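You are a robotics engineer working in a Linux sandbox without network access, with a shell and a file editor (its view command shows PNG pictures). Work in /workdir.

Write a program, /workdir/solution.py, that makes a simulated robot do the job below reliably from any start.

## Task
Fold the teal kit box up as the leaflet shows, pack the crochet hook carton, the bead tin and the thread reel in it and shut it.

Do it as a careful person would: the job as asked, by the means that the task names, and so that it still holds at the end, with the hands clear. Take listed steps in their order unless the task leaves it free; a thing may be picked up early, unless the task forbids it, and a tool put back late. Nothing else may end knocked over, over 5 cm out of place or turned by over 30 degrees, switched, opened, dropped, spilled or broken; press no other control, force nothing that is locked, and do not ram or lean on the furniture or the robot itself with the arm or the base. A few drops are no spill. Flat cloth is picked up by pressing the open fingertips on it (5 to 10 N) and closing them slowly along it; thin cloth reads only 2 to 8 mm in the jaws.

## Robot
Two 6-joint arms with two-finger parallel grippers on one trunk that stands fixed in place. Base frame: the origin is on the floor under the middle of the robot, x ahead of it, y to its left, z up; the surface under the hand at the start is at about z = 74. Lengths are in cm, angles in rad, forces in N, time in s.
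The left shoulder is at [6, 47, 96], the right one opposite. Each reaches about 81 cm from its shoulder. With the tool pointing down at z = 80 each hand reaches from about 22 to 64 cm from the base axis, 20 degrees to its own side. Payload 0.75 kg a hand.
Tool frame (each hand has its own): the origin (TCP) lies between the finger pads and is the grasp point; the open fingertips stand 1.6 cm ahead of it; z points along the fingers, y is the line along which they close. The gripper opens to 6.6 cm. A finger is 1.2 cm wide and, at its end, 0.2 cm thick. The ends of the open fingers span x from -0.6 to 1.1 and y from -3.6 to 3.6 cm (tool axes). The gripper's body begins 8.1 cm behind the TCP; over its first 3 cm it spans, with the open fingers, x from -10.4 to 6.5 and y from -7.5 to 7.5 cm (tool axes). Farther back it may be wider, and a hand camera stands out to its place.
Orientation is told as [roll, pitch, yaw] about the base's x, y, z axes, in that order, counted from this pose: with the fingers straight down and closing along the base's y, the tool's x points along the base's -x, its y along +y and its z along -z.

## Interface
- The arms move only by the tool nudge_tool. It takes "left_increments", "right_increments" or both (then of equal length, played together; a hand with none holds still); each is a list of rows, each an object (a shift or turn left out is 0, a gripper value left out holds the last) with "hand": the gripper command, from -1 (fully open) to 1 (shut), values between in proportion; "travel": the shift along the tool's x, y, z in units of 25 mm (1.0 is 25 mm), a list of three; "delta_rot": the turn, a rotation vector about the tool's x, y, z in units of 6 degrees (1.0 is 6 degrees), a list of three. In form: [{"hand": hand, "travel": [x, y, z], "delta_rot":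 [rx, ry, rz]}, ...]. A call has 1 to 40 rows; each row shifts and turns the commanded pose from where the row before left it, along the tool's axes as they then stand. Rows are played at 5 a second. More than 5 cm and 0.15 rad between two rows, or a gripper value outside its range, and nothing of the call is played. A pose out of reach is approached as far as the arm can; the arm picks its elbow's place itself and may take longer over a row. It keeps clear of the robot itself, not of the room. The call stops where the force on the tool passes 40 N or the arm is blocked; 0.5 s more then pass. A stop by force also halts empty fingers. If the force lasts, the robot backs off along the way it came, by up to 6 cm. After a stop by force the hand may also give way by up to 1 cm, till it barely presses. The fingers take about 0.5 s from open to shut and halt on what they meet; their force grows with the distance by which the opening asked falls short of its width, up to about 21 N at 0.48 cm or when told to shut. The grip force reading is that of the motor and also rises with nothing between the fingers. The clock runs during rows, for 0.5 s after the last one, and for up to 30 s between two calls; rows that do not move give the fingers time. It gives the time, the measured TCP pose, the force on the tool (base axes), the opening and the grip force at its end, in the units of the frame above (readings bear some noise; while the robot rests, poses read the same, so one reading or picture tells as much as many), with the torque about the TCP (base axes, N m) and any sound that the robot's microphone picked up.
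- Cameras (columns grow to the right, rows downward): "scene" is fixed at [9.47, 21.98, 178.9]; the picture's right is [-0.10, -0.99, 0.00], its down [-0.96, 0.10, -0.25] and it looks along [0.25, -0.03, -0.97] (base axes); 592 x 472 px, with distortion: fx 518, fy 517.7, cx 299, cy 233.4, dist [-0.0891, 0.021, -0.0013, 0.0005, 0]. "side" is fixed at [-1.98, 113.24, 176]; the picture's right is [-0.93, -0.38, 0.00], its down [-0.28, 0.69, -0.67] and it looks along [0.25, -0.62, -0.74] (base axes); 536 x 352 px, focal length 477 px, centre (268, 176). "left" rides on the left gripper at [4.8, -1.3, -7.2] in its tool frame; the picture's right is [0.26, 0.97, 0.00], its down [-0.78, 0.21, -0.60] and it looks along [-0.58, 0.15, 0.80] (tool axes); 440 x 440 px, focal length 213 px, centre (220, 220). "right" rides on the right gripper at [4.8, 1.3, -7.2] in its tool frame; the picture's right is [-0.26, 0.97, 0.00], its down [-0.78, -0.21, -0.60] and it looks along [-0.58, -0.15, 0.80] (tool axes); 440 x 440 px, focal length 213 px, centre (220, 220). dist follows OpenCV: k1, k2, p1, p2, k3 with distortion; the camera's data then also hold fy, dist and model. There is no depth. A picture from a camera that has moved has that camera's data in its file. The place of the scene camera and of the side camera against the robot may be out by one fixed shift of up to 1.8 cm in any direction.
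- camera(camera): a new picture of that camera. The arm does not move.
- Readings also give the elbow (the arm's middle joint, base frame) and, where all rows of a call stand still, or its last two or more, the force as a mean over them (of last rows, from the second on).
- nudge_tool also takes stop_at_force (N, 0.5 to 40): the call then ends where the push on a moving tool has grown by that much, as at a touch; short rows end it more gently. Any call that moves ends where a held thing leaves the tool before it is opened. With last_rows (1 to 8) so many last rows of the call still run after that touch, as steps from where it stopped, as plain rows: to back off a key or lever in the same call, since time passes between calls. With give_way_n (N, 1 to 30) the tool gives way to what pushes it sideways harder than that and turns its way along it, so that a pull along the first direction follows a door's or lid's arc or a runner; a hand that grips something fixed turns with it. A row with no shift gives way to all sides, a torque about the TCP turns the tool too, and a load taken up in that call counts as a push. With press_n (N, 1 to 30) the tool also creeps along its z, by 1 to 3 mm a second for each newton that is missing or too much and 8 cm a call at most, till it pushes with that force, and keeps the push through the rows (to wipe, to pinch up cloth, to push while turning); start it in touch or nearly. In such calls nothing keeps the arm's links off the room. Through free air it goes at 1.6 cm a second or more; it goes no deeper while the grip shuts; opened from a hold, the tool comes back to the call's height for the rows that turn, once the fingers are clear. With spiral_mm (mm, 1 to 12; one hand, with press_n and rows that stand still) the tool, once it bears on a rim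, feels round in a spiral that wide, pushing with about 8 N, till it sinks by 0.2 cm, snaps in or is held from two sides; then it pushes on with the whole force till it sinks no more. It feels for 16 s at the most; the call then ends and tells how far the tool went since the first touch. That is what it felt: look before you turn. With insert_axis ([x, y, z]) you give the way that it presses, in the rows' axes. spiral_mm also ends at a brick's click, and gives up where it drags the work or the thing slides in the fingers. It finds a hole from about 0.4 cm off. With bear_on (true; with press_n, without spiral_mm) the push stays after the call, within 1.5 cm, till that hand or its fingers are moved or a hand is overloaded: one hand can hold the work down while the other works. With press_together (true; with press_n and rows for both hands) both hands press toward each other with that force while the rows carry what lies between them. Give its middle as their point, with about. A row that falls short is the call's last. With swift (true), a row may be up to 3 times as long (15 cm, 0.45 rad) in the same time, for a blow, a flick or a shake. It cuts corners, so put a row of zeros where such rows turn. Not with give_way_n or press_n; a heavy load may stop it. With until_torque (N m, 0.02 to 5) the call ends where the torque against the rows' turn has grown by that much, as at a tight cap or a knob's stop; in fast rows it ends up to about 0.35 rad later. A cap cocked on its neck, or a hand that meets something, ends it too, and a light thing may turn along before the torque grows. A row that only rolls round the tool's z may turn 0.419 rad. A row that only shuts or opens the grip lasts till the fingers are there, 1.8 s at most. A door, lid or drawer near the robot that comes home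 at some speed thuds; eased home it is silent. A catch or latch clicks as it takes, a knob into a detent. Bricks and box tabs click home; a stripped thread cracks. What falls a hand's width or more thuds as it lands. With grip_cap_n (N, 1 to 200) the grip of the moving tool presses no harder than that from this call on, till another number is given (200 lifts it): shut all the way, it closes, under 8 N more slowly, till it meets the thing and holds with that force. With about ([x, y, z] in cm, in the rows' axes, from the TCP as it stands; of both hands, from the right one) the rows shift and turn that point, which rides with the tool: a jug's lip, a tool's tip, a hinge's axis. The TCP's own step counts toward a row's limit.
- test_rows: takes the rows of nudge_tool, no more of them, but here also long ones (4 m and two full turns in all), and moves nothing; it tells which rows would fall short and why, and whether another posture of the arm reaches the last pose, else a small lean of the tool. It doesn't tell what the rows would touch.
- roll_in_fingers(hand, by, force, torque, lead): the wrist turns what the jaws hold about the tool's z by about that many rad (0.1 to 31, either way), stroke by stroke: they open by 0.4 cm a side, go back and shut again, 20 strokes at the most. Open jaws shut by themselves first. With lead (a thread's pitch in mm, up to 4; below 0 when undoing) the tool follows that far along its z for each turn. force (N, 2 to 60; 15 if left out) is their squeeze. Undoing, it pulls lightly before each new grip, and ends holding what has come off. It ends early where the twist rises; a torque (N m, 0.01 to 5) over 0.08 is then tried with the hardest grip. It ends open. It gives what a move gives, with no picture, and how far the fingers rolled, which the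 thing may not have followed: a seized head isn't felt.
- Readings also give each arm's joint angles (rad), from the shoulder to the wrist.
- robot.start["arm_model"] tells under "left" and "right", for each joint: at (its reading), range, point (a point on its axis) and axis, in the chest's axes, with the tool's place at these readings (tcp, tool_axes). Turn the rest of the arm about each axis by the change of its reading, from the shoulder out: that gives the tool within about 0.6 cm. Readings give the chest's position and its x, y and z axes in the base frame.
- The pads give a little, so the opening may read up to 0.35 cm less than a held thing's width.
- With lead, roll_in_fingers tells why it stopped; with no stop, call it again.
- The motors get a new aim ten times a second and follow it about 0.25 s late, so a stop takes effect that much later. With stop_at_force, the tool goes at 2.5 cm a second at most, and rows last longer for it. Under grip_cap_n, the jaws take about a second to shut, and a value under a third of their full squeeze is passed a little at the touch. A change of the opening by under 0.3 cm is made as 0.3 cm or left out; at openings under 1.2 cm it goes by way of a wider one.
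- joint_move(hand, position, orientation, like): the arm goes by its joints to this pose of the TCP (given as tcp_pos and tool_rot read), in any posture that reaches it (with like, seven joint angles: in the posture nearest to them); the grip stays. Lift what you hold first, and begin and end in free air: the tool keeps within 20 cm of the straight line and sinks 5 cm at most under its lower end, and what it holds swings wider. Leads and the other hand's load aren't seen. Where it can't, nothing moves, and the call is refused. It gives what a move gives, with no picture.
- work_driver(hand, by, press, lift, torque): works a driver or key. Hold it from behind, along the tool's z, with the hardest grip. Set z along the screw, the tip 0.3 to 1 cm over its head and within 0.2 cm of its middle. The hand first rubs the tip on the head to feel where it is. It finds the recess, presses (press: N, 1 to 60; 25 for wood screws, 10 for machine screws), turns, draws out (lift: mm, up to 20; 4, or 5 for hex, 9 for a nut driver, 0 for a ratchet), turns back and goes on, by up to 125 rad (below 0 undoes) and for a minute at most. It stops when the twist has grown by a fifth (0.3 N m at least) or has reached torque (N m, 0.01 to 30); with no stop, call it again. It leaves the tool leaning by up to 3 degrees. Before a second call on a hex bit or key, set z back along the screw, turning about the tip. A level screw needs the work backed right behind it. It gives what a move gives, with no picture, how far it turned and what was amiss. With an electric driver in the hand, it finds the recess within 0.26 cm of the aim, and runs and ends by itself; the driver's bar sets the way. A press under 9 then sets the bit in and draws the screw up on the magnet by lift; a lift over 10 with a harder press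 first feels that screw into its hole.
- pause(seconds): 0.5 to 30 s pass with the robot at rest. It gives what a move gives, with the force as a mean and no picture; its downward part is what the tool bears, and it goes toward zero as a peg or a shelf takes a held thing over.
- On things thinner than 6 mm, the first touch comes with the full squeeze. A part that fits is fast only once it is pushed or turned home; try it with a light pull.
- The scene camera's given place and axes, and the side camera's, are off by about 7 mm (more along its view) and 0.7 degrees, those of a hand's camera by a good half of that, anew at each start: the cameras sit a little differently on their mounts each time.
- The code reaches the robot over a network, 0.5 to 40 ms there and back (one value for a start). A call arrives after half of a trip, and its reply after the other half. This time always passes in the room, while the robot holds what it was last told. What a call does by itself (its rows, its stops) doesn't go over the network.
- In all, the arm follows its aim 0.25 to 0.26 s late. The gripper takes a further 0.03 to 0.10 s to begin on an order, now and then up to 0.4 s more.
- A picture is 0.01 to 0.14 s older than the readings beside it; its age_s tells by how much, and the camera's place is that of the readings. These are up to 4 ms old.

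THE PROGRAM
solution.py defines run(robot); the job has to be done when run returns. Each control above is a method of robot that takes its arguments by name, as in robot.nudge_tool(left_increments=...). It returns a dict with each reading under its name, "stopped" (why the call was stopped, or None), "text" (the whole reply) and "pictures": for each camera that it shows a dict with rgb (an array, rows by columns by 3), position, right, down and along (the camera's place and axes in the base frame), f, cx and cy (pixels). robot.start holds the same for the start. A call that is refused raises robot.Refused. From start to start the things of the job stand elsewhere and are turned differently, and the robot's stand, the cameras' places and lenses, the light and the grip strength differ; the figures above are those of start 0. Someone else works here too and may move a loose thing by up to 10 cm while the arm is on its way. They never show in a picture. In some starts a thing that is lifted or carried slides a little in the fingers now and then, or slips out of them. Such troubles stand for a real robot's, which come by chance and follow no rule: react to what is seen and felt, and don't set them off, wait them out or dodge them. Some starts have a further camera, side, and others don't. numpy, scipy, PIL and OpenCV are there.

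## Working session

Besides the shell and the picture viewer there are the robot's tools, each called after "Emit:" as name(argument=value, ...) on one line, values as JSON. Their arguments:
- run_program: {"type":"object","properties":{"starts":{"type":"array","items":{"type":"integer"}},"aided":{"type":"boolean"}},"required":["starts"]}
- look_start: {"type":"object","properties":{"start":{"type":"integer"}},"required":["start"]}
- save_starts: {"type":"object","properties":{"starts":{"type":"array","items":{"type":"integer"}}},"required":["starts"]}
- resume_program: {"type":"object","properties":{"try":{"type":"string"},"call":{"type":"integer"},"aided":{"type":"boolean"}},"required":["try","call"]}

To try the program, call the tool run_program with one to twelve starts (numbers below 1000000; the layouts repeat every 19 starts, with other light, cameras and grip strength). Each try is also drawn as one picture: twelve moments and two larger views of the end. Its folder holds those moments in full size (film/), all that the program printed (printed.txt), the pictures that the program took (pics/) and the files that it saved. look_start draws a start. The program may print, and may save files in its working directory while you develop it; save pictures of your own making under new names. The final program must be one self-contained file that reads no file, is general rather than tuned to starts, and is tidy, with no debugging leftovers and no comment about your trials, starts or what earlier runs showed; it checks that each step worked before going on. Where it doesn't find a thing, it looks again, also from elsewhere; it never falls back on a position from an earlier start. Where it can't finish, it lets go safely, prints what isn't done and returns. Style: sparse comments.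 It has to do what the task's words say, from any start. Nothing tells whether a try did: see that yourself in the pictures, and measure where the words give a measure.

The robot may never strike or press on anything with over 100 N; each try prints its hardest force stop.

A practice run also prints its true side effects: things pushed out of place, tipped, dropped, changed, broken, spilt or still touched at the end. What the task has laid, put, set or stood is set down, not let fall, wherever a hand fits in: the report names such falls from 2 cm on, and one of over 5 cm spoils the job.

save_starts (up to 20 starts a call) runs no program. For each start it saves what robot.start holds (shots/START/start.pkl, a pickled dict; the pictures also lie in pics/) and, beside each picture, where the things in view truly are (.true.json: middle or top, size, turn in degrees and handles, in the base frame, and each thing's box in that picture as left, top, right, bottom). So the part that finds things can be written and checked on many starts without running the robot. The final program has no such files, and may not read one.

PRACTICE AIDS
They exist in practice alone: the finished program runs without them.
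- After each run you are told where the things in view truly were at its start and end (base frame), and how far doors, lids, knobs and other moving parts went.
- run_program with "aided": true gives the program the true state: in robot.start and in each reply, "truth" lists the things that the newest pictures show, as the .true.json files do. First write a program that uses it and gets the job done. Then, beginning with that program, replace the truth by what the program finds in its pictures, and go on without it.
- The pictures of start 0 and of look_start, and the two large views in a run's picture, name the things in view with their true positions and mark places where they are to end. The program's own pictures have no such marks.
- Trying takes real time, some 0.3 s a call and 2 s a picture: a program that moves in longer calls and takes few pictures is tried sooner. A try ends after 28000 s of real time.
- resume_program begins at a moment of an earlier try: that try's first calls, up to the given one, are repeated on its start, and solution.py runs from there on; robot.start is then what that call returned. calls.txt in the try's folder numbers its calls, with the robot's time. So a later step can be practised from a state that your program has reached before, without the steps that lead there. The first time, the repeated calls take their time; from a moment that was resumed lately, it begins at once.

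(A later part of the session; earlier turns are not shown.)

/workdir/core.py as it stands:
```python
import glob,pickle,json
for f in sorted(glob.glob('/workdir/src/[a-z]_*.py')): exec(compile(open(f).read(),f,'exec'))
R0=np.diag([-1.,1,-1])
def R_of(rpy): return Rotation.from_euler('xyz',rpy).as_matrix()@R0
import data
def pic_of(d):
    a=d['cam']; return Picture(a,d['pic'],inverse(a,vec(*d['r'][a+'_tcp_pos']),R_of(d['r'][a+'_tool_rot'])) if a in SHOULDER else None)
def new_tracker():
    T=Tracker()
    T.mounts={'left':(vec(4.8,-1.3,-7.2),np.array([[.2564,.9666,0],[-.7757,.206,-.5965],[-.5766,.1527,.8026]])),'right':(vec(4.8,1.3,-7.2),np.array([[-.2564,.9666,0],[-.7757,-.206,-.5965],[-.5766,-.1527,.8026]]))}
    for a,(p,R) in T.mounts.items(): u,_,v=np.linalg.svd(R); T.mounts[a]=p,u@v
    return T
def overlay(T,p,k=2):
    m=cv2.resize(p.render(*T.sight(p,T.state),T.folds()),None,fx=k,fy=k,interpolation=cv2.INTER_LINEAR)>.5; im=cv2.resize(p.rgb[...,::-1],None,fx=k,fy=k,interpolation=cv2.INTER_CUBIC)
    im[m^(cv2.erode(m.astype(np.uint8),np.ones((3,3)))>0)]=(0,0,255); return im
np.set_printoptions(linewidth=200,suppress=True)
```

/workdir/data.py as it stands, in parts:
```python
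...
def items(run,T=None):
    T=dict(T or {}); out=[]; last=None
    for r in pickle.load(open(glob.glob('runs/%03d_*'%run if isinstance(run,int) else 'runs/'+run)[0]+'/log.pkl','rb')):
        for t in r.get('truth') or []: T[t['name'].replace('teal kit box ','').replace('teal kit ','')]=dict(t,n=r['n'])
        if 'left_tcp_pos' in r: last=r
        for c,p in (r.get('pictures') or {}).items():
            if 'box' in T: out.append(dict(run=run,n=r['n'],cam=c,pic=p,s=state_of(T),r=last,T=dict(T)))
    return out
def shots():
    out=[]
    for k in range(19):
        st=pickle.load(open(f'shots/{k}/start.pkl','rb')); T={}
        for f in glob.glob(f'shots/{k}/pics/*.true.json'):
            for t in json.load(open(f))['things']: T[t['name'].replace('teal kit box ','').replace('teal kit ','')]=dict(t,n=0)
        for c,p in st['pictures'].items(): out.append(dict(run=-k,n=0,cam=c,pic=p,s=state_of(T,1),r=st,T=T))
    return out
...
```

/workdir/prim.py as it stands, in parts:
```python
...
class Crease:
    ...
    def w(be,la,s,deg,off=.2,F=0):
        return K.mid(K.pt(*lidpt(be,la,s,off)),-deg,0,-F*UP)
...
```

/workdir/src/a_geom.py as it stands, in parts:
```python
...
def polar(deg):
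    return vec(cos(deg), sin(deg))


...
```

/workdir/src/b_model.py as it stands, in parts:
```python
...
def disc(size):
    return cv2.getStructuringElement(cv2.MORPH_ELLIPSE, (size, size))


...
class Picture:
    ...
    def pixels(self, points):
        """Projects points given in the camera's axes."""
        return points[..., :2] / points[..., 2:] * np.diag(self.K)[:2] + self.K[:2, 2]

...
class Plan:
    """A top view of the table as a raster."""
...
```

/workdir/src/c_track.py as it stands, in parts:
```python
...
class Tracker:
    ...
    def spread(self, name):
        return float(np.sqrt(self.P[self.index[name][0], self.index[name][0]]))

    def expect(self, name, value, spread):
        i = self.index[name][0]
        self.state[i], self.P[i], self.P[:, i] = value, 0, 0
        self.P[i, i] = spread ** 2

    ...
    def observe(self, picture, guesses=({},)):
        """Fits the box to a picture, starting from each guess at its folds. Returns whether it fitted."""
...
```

View /workdir/v/m.png

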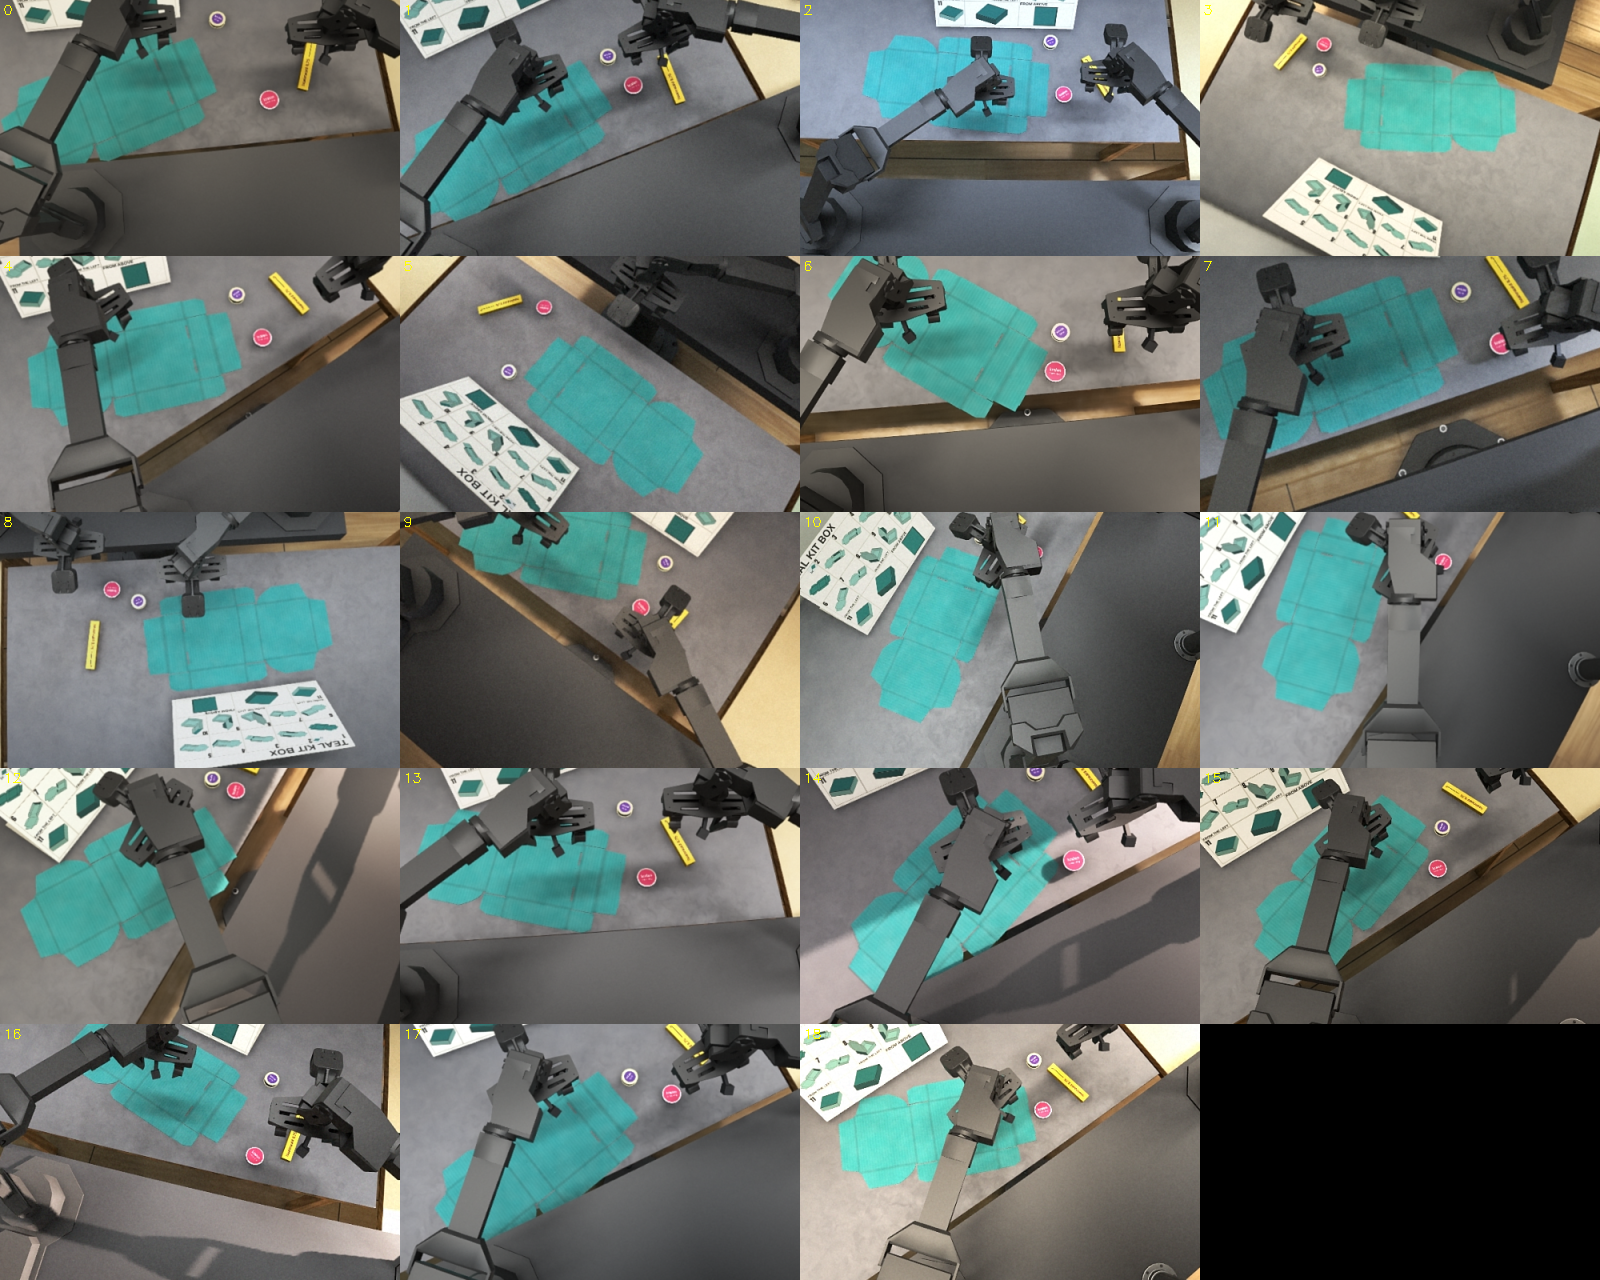

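```bash
cd /workdir; cat > t_c.py <<'E'
from core import *
import time,sys
rs=np.random.RandomState(0)
acc={}
for run in (34,35,39,40,41,42,44,46,47):
    for d in data.items(run,acc.get('T')):
        acc['T']=d['T']
        if d['cam'] not in SHOULDER or d['n']==0: continue
        s=d['s']; T=new_tracker()
        for a in SHOULDER: T.P[T.index[a],T.index[a]]*=.01
        for k,sp in (('x',.5),('y',.5),('yaw',1.5)): T.expect(k,s[k]+rs.randn()*sp,sp)
        act=[k for k in FOLDS if abs(s[k])>3]
        for k in FOLDS: T.expect(k,s[k]+(rs.randn()*6 if k in act else 0),8 if k in act else .3)
        p=pic_of(d); t=time.time(); ok=T.observe(p)
        print(run,d['n'],d['cam'][0],'OK' if ok else 'XX',np.round(T.quality,2),np.round([T[k]-s[k] for k in ('x','y','yaw')],2),' '.join('%s %.0f%+.0f~%.0f'%(''.join(w[0] for w in k.split()),s[k],T[k]-s[k],T.spread(k)) for k in act if T.spread(k)<6),'%.1fs'%(time.time()-t))
        cv2.imwrite('v/f_%d_%d.png'%(run,d['n']),overlay(T,p,1))
E
python3 t_c.py; python3 - <<'E'
import data,numpy as np
from xlib import *
seen=set()
for d in data.shots():
    if d['run'] in seen: continue
    seen.add(d['run']); T=d['T']; s=d['s']
    f=lambda k:(np.round(T[k]['centre'][:2]).astype(int).tolist(),int(T[k]['yaw'])) if k in T else None
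    print(-d['run'],'box',[round(s[k]) for k in ('x','y','yaw')],'carton',f('crochet hook carton'),'tin',f('bead tin')[0],'reel',f('thread reel')[0],'leaf',f('kit box leaflet'))
E
```

```text
34 22 l OK [0.   0.   6.12] [-0.17 -0.21  1.04]  0.1s
34 32 l OK [ 0.    0.   14.93] [-0.19  0.12  0.61] ns 6+0~2 0.1s
34 38 l OK [0.   0.   1.22] [-0.31 -0.3   0.88] ns 23-2~3 0.1s
34 45 l OK [0.   0.   5.87] [-0.11 -0.14  0.84] ns 37-3~2 0.2s
34 55 l OK [0.   0.   5.16] [-0.32  0.14  0.69] ns 73+0~2 0.3s
34 63 l OK [0.   0.   3.52] [-0.28 -0.75  0.82] ns 82-0~2 nfe -14+3~2 0.2s
34 70 l OK [0.   0.01 3.31] [-0.58 -0.07  0.44] ns 82+2~1 nfe -14+7~2 nbe -14+1~2 0.1s
34 72 l OK [0.   0.   6.37] [-0.18 -0.51  0.35]  0.1s
34 80 l OK [0.   0.   3.45] [-0.05 -0.43  0.34]  0.1s
34 88 l OK [0.   0.   6.02] [ 0.02 -0.43  0.41] fs 3-1~3 0.2s
34 95 l OK [0.   0.   2.81] [-0.28 -0.15  0.25] fs 18-1~3 0.2s
34 102 l OK [0.   0.   3.28] [-0.21 -0.5   0.48] fs 30-2~2 0.3s
34 111 l OK [0.   0.   4.34] [ 0.01 -0.42  0.2 ] fs 75+3~0 0.3s
34 119 l OK [0.  0.  6.6] [ 0.07  0.22 -0.04] fs 86+4~1 ffe -11+2~4 fbe -11+4~5 0.3s
34 126 l OK [0.   0.   7.52] [-0.48  0.05  0.66] ns 82+1~1 nfe -12+7~5 nbe -13+1~2 fs 86-1~2 0.2s
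34 134 l OK [0.   0.   4.47] [-0.29 -0.43  0.91] ns 82+1~2 fs 86-3~4 0.4s
34 144 l OK [0.01 0.01 8.27] [ 0.48  0.23 -0.46] fs 86+6~1 0.5s
34 149 l OK [ 0.01  0.   10.08] [-0.49 -0.31  0.66] ns 82+1~1 fs 86+2~2 0.2s
34 157 l OK [0.01 0.01 7.56] [-0.39 -0.42  0.56] t 4+1~5 i 7-1~5 ns 82+1~1 fs 86+2~2 0.4s
34 164 l OK [0.01 0.01 3.65] [-0.34 -0.51  0.5 ] t 5+7~5 i 21-7~5 ns 81+1~0 fs 86+1~2 0.3s
35 136 l OK [0.01 0.   7.08] [-0.48 -0.15  0.76] ns 82+2~1 nfe 82+2~1 fs 86+2~3 ffe -11+3~4 0.2s
35 148 l OK [0.01 0.   5.48] [-0.04 -0.54 -0.26] b 8+7~6 ns 82+2~4 nfe 81+6~2 fs 86+2~1 ffe 31-1~1 0.4s
35 154 l OK [0.01 0.   5.65] [-0.64 -0.02  1.01] ns 82+1~1 nfe 81-0~2 fs 86+3~2 ffe 31-1~2 0.3s
35 165 l OK [0.01 0.01 6.49] [-0.7  -0.09  1.25] i 15+1~2 ns 78+4~1 nfe 82+2~1 fs 86+1~2 ffe 31+1~2 0.3s
35 172 l OK [0.01 0.   7.06] [-0.44  0.23  0.79] i 31-5~2 ns 76+1~1 nfe 82-3~1 fs 86+1~2 ffe 31-2~2 0.3s
39 176 l OK [0.01 0.   9.9 ] [-0.18 -0.    0.1 ] t 5-1~5 ns 82-1~1 nbe -13+3~5 fs 85-3~4 0.4s
39 186 l OK [0.   0.   1.56] [-0.15 -0.38  0.84] t 5+1~5 fs 94+0~0 ffe -28+1~2 0.5s
40 185 l OK [0.13 0.   3.59] [0.09 0.51 0.63] t 5-1~5 i 21+7~6 ns 114-2~1 nfe -12+1~6 0.3s
40 191 l OK [0.   0.   4.89] [ 0.05 -0.05  0.35] t 5+2~6 fs 88+3~1 ffe -11+4~4 0.4s
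40 198 l OK [0.   0.   2.98] [-0.33 -0.55  0.42] t 5+3~6 ns 85+1~1 nfe -12+3~2 nbe -13-4~3 fs 88-5~3 0.3s
40 208 r OK [0.01 0.03 9.71] [-0.55 -0.53  1.64] t 5+0~6 i 20+13~6 ns 85+4~1 nfe 82+4~1 fs 88+1~2 ffe -11-1~2 0.2s
40 216 r OK [ 0.01  0.   13.25] [-0.66 -0.73  1.05] t 5+6~6 i 20-1~6 fs 88-0~1 ffe 83+8~1 0.3s
40 235 r OK [0.   0.   7.92] [-0.27 -1.13  0.97] f 52+6~2 t 29-3~5 i 75+4~5 fs 88+2~1 fbe -12+3~6 0.4s
41 239 r OK [0.   0.   2.64] [-0.14 -0.13  1.56] f 90-7~1 fs 89+3~1 ffe 90-12~2 0.3s
42 239 r OK [0.   0.   7.96] [ 0.04 -0.17  0.75] f 90-2~2 t 88+7~1 i 91+10~2 fs 89+5~1 fbe -12+2~6 0.5s
42 239 r OK [0.   0.   3.64] [ 0.91 -0.84  1.23] f 90+3~0 t 88+4~6 i 91+8~6 nfe 90+2~2 fs 89+13~1 fbe -12+4~4 0.4s
42 248 l OK [ 0.    0.   10.56] [ 0.4  -0.05 -0.21] f 90-10~6 b -4+8~1 fs 90-1~2 ffe 90+1~5 fbe 91+18~2 0.5s
42 253 l OK [ 0.01  0.12 24.18] [-0.46 -0.37  1.64] f 90-4~5 b -4+16~1 ns 90+2~1 nbe 94+1~3 0.3s
42 257 l OK [0.01 0.   5.43] [0.2  0.05 1.16] f 90-7~4 ns 90-2~2 fs 90+3~3 0.3s
42 264 l OK [0.   0.   6.99] [-0.08  0.04  0.77] f 90-4~4 ns 90+0~2 nw 23-3~3 fs 90+1~4 ffe 90-4~5 fbe 91-5~4 0.3s
42 273 l OK [0.01 0.03 3.36] [-0.03 -0.61  0.64] f 90-4~5 ns 90+1~2 nw 78+1~1 fs 90-3~4 ffe 90-3~3 0.2s
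42 279 l OK [0.   0.03 1.74] [ 0.04 -0.43  0.8 ] ns 90-1~2 nw 90-1~1 nbe 94-9~6 fs 90-3~3 ffe 90+5~6 fbe 91-7~4 0.2s
42 281 l OK [0.   0.   6.69] [-0.12 -0.21  0.17] f 90-3~4 nfe 90+2~4 fs 90+0~2 fbe 91-8~5 0.4s
42 290 l OK [0. 0. 8.] [-0.2   0.01  0.03] f 90-3~4 ns 90-5~4 fs 90+0~2 fw 7-4~4 fbe 90-2~6 0.3s
42 296 l OK [0.  0.  8.1] [-0.21  0.01 -0.22] f 90-4~4 ns 90+10~5 nfe 90+1~4 fs 90+0~2 fw 16+3~4 fbe 90+2~5 0.5s
42 303 l OK [0.   0.   5.51] [-0.39  0.11 -0.68] f 90-6~5 ns 90-5~5 nfe 90-3~4 fs 90+0~2 fw 33+3~2 fbe 90+1~5 0.4s
42 312 l OK [0.01 0.   5.1 ] [-0.05 -0.41  0.24] f 90-3~3 fs 90+1~2 fw 76+2~1 fbe 90-2~6 0.4s
42 318 l OK [0.   0.   5.57] [-0.23  0.22  0.16] f 90-2~4 ns 90-4~3 fs 90-0~1 fw 91-0~1 ffe 90-3~5 fbe 90-0~5 0.6s
42 320 l OK [ 0.01  0.02 11.1 ] [-0.03 -0.2  -0.72] fw 91+3~3 0.3s
42 327 l OK [0.01 0.04 4.14] [ 0.45 -0.22  0.33] f 24-6~4 fw 91-1~2 0.3s
42 336 l XX [ 0.31  0.16 46.65] [ 0.65  1.35 -0.11]  0.4s
46 360 r OK [ 0.07  0.09 14.76] [-0.6   0.39  1.34] f 90+4~4 b 90-9~2 l 65+7~2 f 80+6~2 ns 90-0~1 nw 88-1~2 nfe 90+12~6 fs 90-17~1 fw 91-24~3 ffe 90-5~2 fbe 90+0~5 0.3s
46 362 r OK [ 0.08  0.1  30.44] [-0.52  0.48  0.32] f 90-39~1 t 96+6~5 i 84-13~6 b 90+3~1 l 66-5~1 f 105-4~2 ns 90-7~1 nw 88+4~1 nfe 90-1~1 fs 90-21~1 fw 91-6~1 ffe 90+11~2 0.6s
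47 373 r OK [ 0.05  0.05 16.07] [-0.18  0.23  1.44] f 90-8~2 b 88+8~3 l 90-10~3 ns 90-3~2 fs 90+3~3 0.4s
0 box [35, 34, 18] carton ([38, -12], -20) tin [30, 0] reel [53, 10] leaf ([64, 41], -90)
1 box [36, 17, 11] carton ([33, -21], -4) tin [35, -11] reel [45, -8] leaf None
2 box [47, 7, -5] carton ([49, -27], 29) tin [43, -17] reel [60, -14] leaf None
3 box [38, 22, 19] carton ([36, -20], -15) tin [30, -11] reel [38, -9] leaf None
4 box [44, 24, -20] carton ([40, -15], 4) tin [33, -1] reel [47, -2] leaf None
5 box [47, 7, -1] carton ([41, -34], -35) tin [34, -22] reel [56, -17] leaf None
6 box [39, 19, -35] carton ([40, -19], -3) tin [29, -2] reel [39, -5] leaf None
7 box [45, 19, 4] carton ([50, -17], 13) tin [37, -11] reel [51, -6] leaf None
8 box [45, 20, 4] carton ([45, -15], -8) tin [29, -9] reel [33, -1] leaf None
9 box [43, 24, 25] carton ([39, -11], -7) tin [39, -2] reel [54, 0] leaf None
10 box [47, 22, 9] carton ([46, -18], -16) tin [31, -8] reel [50, -5] leaf None
11 box [48, 15, 19] carton ([45, -16], -11) tin [25, -7] reel [40, -7] leaf None
12 box [41, 22, -30] carton ([38, -15], 5) tin [33, -7] reel [40, -7] leaf None
13 box [36, 18, -15] carton ([42, -16], 21) tin [32, -7] reel [52, -4] leaf None
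14 box [34, 15, 21] carton ([45, -18], 8) tin [27, -6] reel [50, -8] leaf None
15 box [43, 16, 18] carton ([43, -19], 20) tin [30, 0] reel [39, -8] leaf None
16 box [47, 24, -21] carton ([39, -12], -11) tin [31, -2] reel [54, -3] leaf None
17 box [32, 20, 14] carton ([42, -21], 16) tin [31, -11] reel [40, -3] leaf None
18 box [40, 16, -24] carton ([33, -16], 10) tin [30, -5] reel [44, -12] leaf None
```

```bash
cd /workdir; python3 - <<'E'
import pickle,glob,re,collections
C=collections.OrderedDict()
for f in sorted(glob.glob('runs/*/log.pkl')):
    try: L=pickle.load(open(f,'rb'))
    except Exception as e: continue
    for r in L:
        extra=[l for l in r.get('text','').split('\n') if not l.startswith(('left_','right_','chest','time_s','left joints','right joints','stops so far'))]
        if r.get('stopped') or extra:
            k=re.sub(r'[-\d.]+','#',str(r.get('stopped'))+' | '+' / '.join(extra))[:140]
            C.setdefault(k,[0,str(r.get('stopped'))[:330]+' | '+' / '.join(extra)[:330]])[0]+=1
for k,(n,s) in C.items():
    if 'picture' not in s[:60].lower(): print(n,s)
print([k for k in L[3]]); print(L[3]['text'])
E
cat runs/047*/calls.txt | tail -3; ls runs/047*; python3 - <<'E'
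import pickle,glob,cv2,numpy as np,sys
sys.path.insert(0,'/workdir')
ims=[]
for k in (0,2,6,9,14,16):
    st=pickle.load(open(f'/workdir/shots/{k}/start.pkl','rb')); ims.append(cv2.resize(st['pictures']['right']['rgb'][::-1,::-1,::-1],None,fx=1.2,fy=1.2))
cv2.imwrite('/workdir/v/m.png',np.vstack([np.hstack(ims[:3]),np.hstack(ims[3:])]))
E
```

```text
2 None | left hand out of reach, approached as far as the arm can: row 3 (row 3: the arm is stretched; short by 2.8 cm and 0.052 rad)
419 None | taken
6 None | right hand out of reach, approached as far as the arm can: row 3 (row 3: joint 2 at its end (1 is at the shoulder); short by 0.6 cm and 0.035 rad)
12 None | left hand out of reach, approached as far as the arm can: row 18 (row 18: joint 6 at its end (1 is at the shoulder); short by 0.6 cm and 0.052 rad)
31 stopped in row 1 (left hand): the force on the tool passed its limit at 40 N (the readings are from after the stop); the commanded pose is now the measured one | stopped in row 1 (left hand): the force on the tool passed its limit at 40 N (the readings are from after the stop); the commanded pose is now the measured one
15 None | left hand out of reach, approached as far as the arm can: row 4 (row 4: the arm would meet the robot's body; short by 1.0 cm and 0.035 rad)
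1 stopped in row 2 (left hand): the arm was blocked (hand on the robot's body); the commanded pose is now the measured one | left hand out of reach, approached as far as the arm can: row 2 (row 2: the arm would meet the robot's body; short by 2.8 cm and 0.035 rad) / stopped in row 2 (left hand): the arm was blocked (hand on the robot's body); the commanded pose is now the measured one
1 None | left hand out of reach, approached as far as the arm can: row 4 (row 4: the arm would meet the other arm; short by 1.2 cm and 0.017 rad)
1 stopped in row 3 (left hand): the force on the tool passed its limit at 41 N (the readings are from after the stop) (hand on the other arm); the commanded pose is now the measured one | stopped in row 3 (left hand): the force on the tool passed its limit at 41 N (the readings are from after the stop) (hand on the other arm); the commanded pose is now the measured one
6 stopped in row 4 (left hand): the held thing left the tool; the commanded pose is now the measured one | stopped in row 4 (left hand): the held thing left the tool; the commanded pose is now the measured one
1 stopped in row 6 (left hand): the arm was blocked (hand on the other arm); the commanded pose is now the measured one | stopped in row 6 (left hand): the arm was blocked (hand on the other arm); the commanded pose is now the measured one
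3 stopped in row 4 (right hand): the force on the tool passed its limit at 40 N (the readings are from after the stop); the commanded pose is now the measured one | stopped in row 4 (right hand): the force on the tool passed its limit at 40 N (the readings are from after the stop); the commanded pose is now the measured one
5 stopped in row 4 (right hand): the held thing left the tool; the commanded pose is now the measured one | stopped in row 4 (right hand): the held thing left the tool; the commanded pose is now the measured one
1 None | heard: click, click
['stopped', 'text', 'taken', 'truth', 'pictures', 'tag', 'cmd', 'n']
taken
375 672.4 s nudge_tool
376 692.9 s pause
377 692.9 s camera
calls.txt
film
film.png
log.pkl
pics
printed.txt
solution.py
```

View /workdir/v/m.png

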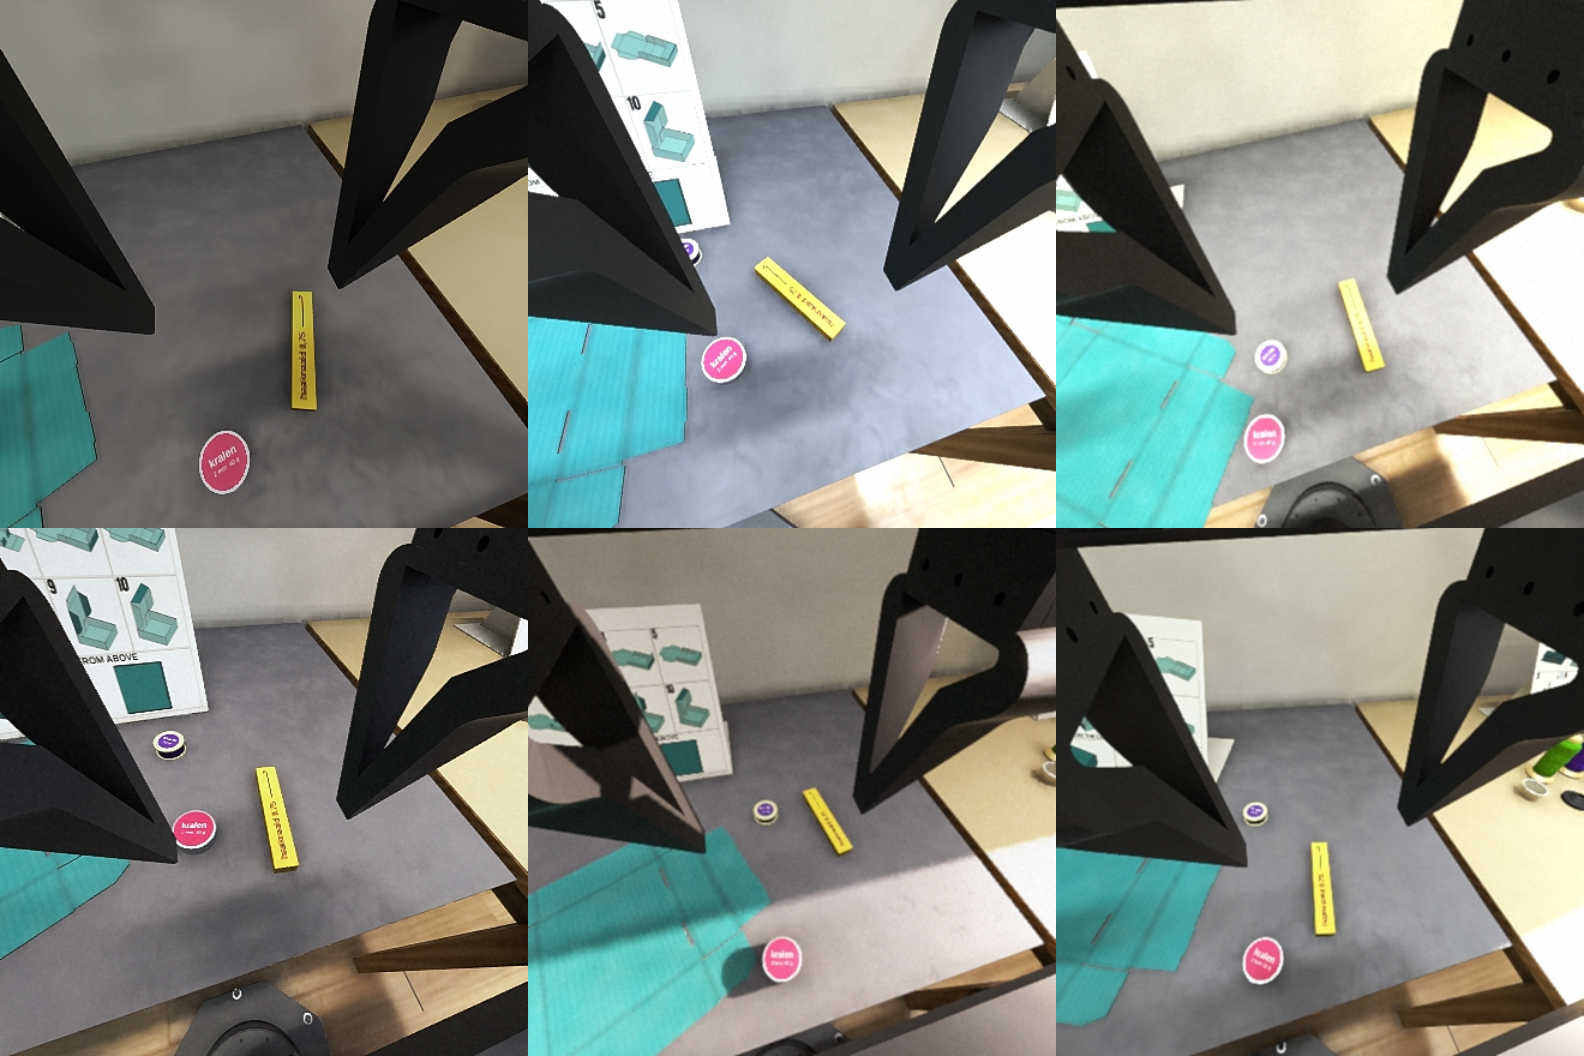

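```bash
cd /workdir; cat > src/d_items.py <<'E'
# ---------------------------------------------------------------- the things to pack

# hues: of the label; size: of the label seen from above; level: its height; length, width: of the thing
Kind = namedtuple('Kind', 'hues size level length width')
KINDS = {'carton': Kind((42, 66), (14, 2.9), .85, 14, 2.6),
         'tin': Kind((318, 356), (4.3, 4.3), 1.8, 4.9, 4.9),
         'reel': Kind((250, 295), (2.7, 2.7), 1.8, 4.2, 4.2)}
Sighting = namedtuple('Sighting', 'xy heading misfit')


def sightings(name, picture, eye, floor=0.0):
    """Patches of the thing's colour and about its size, the likeliest first."""
    kind = KINDS[name]
    hue, saturation, value = cv2.split(cv2.cvtColor(np.float32(cv2.GaussianBlur(picture.rgb, (0, 0), .6)), cv2.COLOR_RGB2HSV))
    colour = (hue > kind.hues[0]) & (hue < kind.hues[1]) & (saturation > .3) & (value > 35)
    plan = Plan((14, -46), (76, 60), 6)
    mask = np.uint8(plan.of(picture, np.float32(colour), *eye, kind.level + floor) > .5)
    found = []
    for contour in cv2.findContours(cv2.morphologyEx(mask, cv2.MORPH_CLOSE, disc(7)), cv2.RETR_EXTERNAL, cv2.CHAIN_APPROX_NONE)[0]:
        points = np.float32(contour[:, 0, ::-1] / plan.per_cm + plan.low)
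        middle, sides, heading = cv2.minAreaRect(points)
        if min(sides) < 1.2:
            continue
        fill = cv2.contourArea(points) / np.prod(sides)
        misfit = np.hypot(*np.log((np.sort(sides)[::-1] + .2) / kind.size) * (1, .5 if name == 'carton' else 1))
        if misfit < .5 and fill > .55:
            found.append(Sighting(vec(*middle), heading + 90 * (sides[1] > sides[0]), misfit))
    return sorted(found, key=lambda s: s.misfit)
E
cat > t_d.py <<'E'
from core import *
import time
N={'carton':'crochet hook carton','tin':'bead tin','reel':'thread reel'}
for d in data.shots():
    if d['cam'] not in ('scene','right'): continue
    p=pic_of(d); out='%2d %s'%(-d['run'],d['cam'][0])
    for n,m in N.items():
        S=sightings(n,p,(p.place,p.axes)); t=d['T'][m]
        out+=' | %s '%n+' '.join('%s m%.2f%s'%(np.round(s.xy-t['centre'][:2],1),s.misfit,' h%.0f'%((s.heading-t['yaw']+90)%180-90) if n=='carton' else '') for s in S)
    print(out)
E
python3 t_d.py
```

```text
 0 s | carton [-0.4 -0.1] m0.14 h-1 | tin [-0.2  0.1] m0.09 | reel [-0.1  0.2] m0.15
 0 r | carton [ 1.6 -1.4] m0.15 h1 [ 12.1 -29.3] m0.23 h-54 | tin [ 0.6 -1. ] m0.02 | reel 
 1 s | carton [0.7 0.1] m0.15 h0 [ 31.6 -23. ] m0.48 h4 | tin [0.8 0.3] m0.02 | reel [0.6 0.4] m0.02
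 1 r | carton [0.5 0.1] m0.11 h1 | tin [0.2 0.3] m0.02 | reel [0.3 0.5] m0.08
 2 s | carton  | tin [-0.4 -0.7] m0.03 | reel [-0.4 -0.9] m0.06
 2 r | carton [1.6 0.5] m0.15 h1 | tin [0.7 0.6] m0.07 | reel 
 3 s | carton [-0.7 -0.5] m0.20 h-1 | tin [-0.7 -0.2] m0.06 | reel [-0.5 -0.3] m0.26
 3 r | carton [ 0.4 -0.7] m0.11 h-2 | tin [ 0.4 -0.3] m0.03 | reel [ 0.4 -0.5] m0.03
 4 s | carton [0.9 0.2] m0.18 h-0 | tin [0.8 0.6] m0.06 | reel [0.8 0.7] m0.07
 4 r | carton [-3.5  0.9] m0.10 h2 | tin [-3.2  0.9] m0.03 | reel [-3.9  1. ] m0.14
 5 s | carton [ 2.5 -1.8] m0.20 h0 | tin [ 2.4 -1.3] m0.10 | reel [ 2.7 -1.2] m0.13
 5 r | carton [2.  0.8] m0.14 h2 | tin [1.1 0.7] m0.02 | reel 
 6 s | carton  | tin [ 1.7 -0.8] m0.06 | reel [ 1.8 -0.8] m0.00
 6 r | carton [ 3.1 -2.1] m0.10 h3 | tin [ 2.2 -2.9] m0.14 | reel [ 2.1 -2.5] m0.09
 7 s | carton [-0.5  1.2] m0.16 h0 | tin [-0.7  1.7] m0.20 | reel [-0.7  1.3] m0.06
 7 r | carton [-1.   0.4] m0.14 h0 | tin [-0.9  0.4] m0.00 | reel [-1.2  0.3] m0.08
 8 s | carton [-1.6  1.6] m0.11 h0 | tin [-1.7  1.8] m0.02 | reel [-1.7  1.6] m0.00
 8 r | carton [-0.2 -1.1] m0.12 h2 | tin [-0.7 -1.4] m0.02 | reel [-1.1 -1.2] m0.06
 9 s | carton  | tin [1.  0.4] m0.07 | reel [0.5 0.5] m0.19
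 9 r | carton [0.7 1.3] m0.13 h1 | tin [0.3 1.6] m0.08 | reel [1. 2.] m0.18
10 s | carton  | tin  | reel 
10 r | carton [-1.6  0.5] m0.39 h1 | tin [ 0.5 -0.3] m0.03 | reel [0.8 0.1] m0.03
11 s | carton [ 2.7 -2.4] m0.19 h-1 | tin [ 2. -2.] m0.05 | reel 
11 r | carton [ 3.4 -2.5] m0.15 h1 | tin [ 2.4 -2.9] m0.03 | reel [ 2.4 -2.5] m0.04
12 s | carton [ 1.  -1.2] m0.20 h-0 | tin [ 0.8 -1. ] m0.07 | reel [ 0.8 -0.9] m0.16
12 r | carton [0.9 0.7] m0.16 h-1 [-15.4 -13.2] m0.20 h85 | tin [0.6 1. ] m0.00 | reel [0.7 0.9] m0.09
13 s | carton [ 3.1 -0.3] m0.14 h-1 | tin [ 2.8 -0.2] m0.02 | reel [ 2.8 -0.2] m0.01
13 r | carton [ 0.6 -1.3] m0.10 h3 | tin [ 0.  -1.7] m0.03 | reel [-0.4 -1. ] m0.09
14 s | carton [ 1. -3.] m0.15 h0 | tin [-0.1 -2.5] m0.04 | reel [ 0.2 -2.6] m0.06
14 r | carton [-1.4  0.6] m0.12 h1 | tin [-0.9  0.3] m0.03 | reel [-1.9  0.2] m0.29
15 s | carton [1.4 1.4] m0.18 h1 [-11.2 -24.6] m0.48 h-20 | tin [1.  1.6] m0.06 | reel [1.1 1.5] m0.04
15 r | carton [ 1.2 -0.3] m0.13 h3 [ 26.7 -24.6] m0.28 h-20 | tin [ 0.1 -1.2] m0.03 | reel [ 0.3 -0.7] m0.03
16 s | carton [-1.3  1.9] m0.38 h-0 | tin [1.3 1.6] m0.03 | reel [1.4 1.2] m0.06
16 r | carton [-4.2  3.1] m0.08 h-0 [ 16.1 -31.5] m0.31 h-38 | tin [-3.6  2.9] m0.03 | reel [-5.2  2.7] m0.28
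17 s | carton [ 1.7 -0.9] m0.40 h-1 | tin [-1.2 -1.4] m0.02 | reel [-1.1 -1.2] m0.03
17 r | carton [ 1.1 -2.5] m0.16 h-3 | tin [ 0.8 -1.7] m0.03 | reel [ 1.2 -2. ] m0.06
18 s | carton [0.4 0.2] m0.15 h0 [ 33.1 -28.5] m0.41 h-11 | tin [0.2 0.6] m0.03 | reel [0.5 0.5] m0.06
18 r | carton [ 2.3 -0.8] m0.08 h-2 | tin [ 2.5 -0.6] m0.09 | reel [ 2.6 -0.9] m0.00
```

```bash
cd /workdir; cat > t_d2.py <<'E'
from core import *
for d in data.shots():
    if d['cam'] not in ('scene','right'): continue
    p=pic_of(d); out='%2d %s'%(-d['run'],d['cam'][0]); t=d['T']['crochet hook carton']
    hsv=cv2.cvtColor(np.float32(cv2.GaussianBlur(p.rgb,(0,0),.6)),cv2.COLOR_RGB2HSV)
    for s in sightings('carton',p,(p.place,p.axes)):
        P=np.array([np.r_[s.xy+k*polar(s.heading),74.85] for k in np.linspace(-5,5,21)]); uv=np.int32(p.pixels((P-p.place)@p.axes.T)+.5)
        uv=np.clip(uv,0,np.array(hsv.shape[1::-1])-1); out+=' | %s %s'%('T' if np.linalg.norm(s.xy-t['centre'][:2])<7 else 'F',np.median(hsv[uv[:,1],uv[:,0]],0).round(2))
    if 'F' in out or d['run']%3==0: print(out,'med',np.median(hsv[...,2]).round())
E
python3 t_d2.py
```

```text
 0 s | T [ 41.5    0.75 177.  ] med 97.0
 0 r | T [ 42.45   0.67 106.  ] | F [ 45.28   0.31 175.  ] med 96.0
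 1 s | T [ 46.06   0.68 186.  ] | F [ 41.61   0.32 191.  ] med 109.0
 3 s | T [ 49.62   0.66 232.  ] med 161.0
 3 r | T [ 53.91   0.54 220.  ] med 165.0
 6 s med 126.0
 6 r | T [ 57.55   0.29 254.  ] med 196.0
 9 s med 108.0
 9 r | T [ 47.91   0.61 198.  ] med 122.0
12 s | T [ 48.68   0.69 224.  ] med 125.0
12 r | T [ 53.53   0.65 239.  ] | F [ 46.86   0.41 254.  ] med 158.0
15 s | T [ 45.     0.74 197.  ] | F [ 42.4    0.33 228.  ] med 107.0
15 r | T [ 51.23   0.63 189.  ] | F [ 47.21   0.37 179.  ] med 121.0
16 r | T [ 49.33   0.61 215.  ] | F [ 44.15   0.31 220.  ] med 139.0
18 s | T [ 46.12   0.72 218.  ] | F [ 54.88   0.32 255.  ] med 177.0
18 r | T [ 47.26   0.63 233.  ] med 196.0
```

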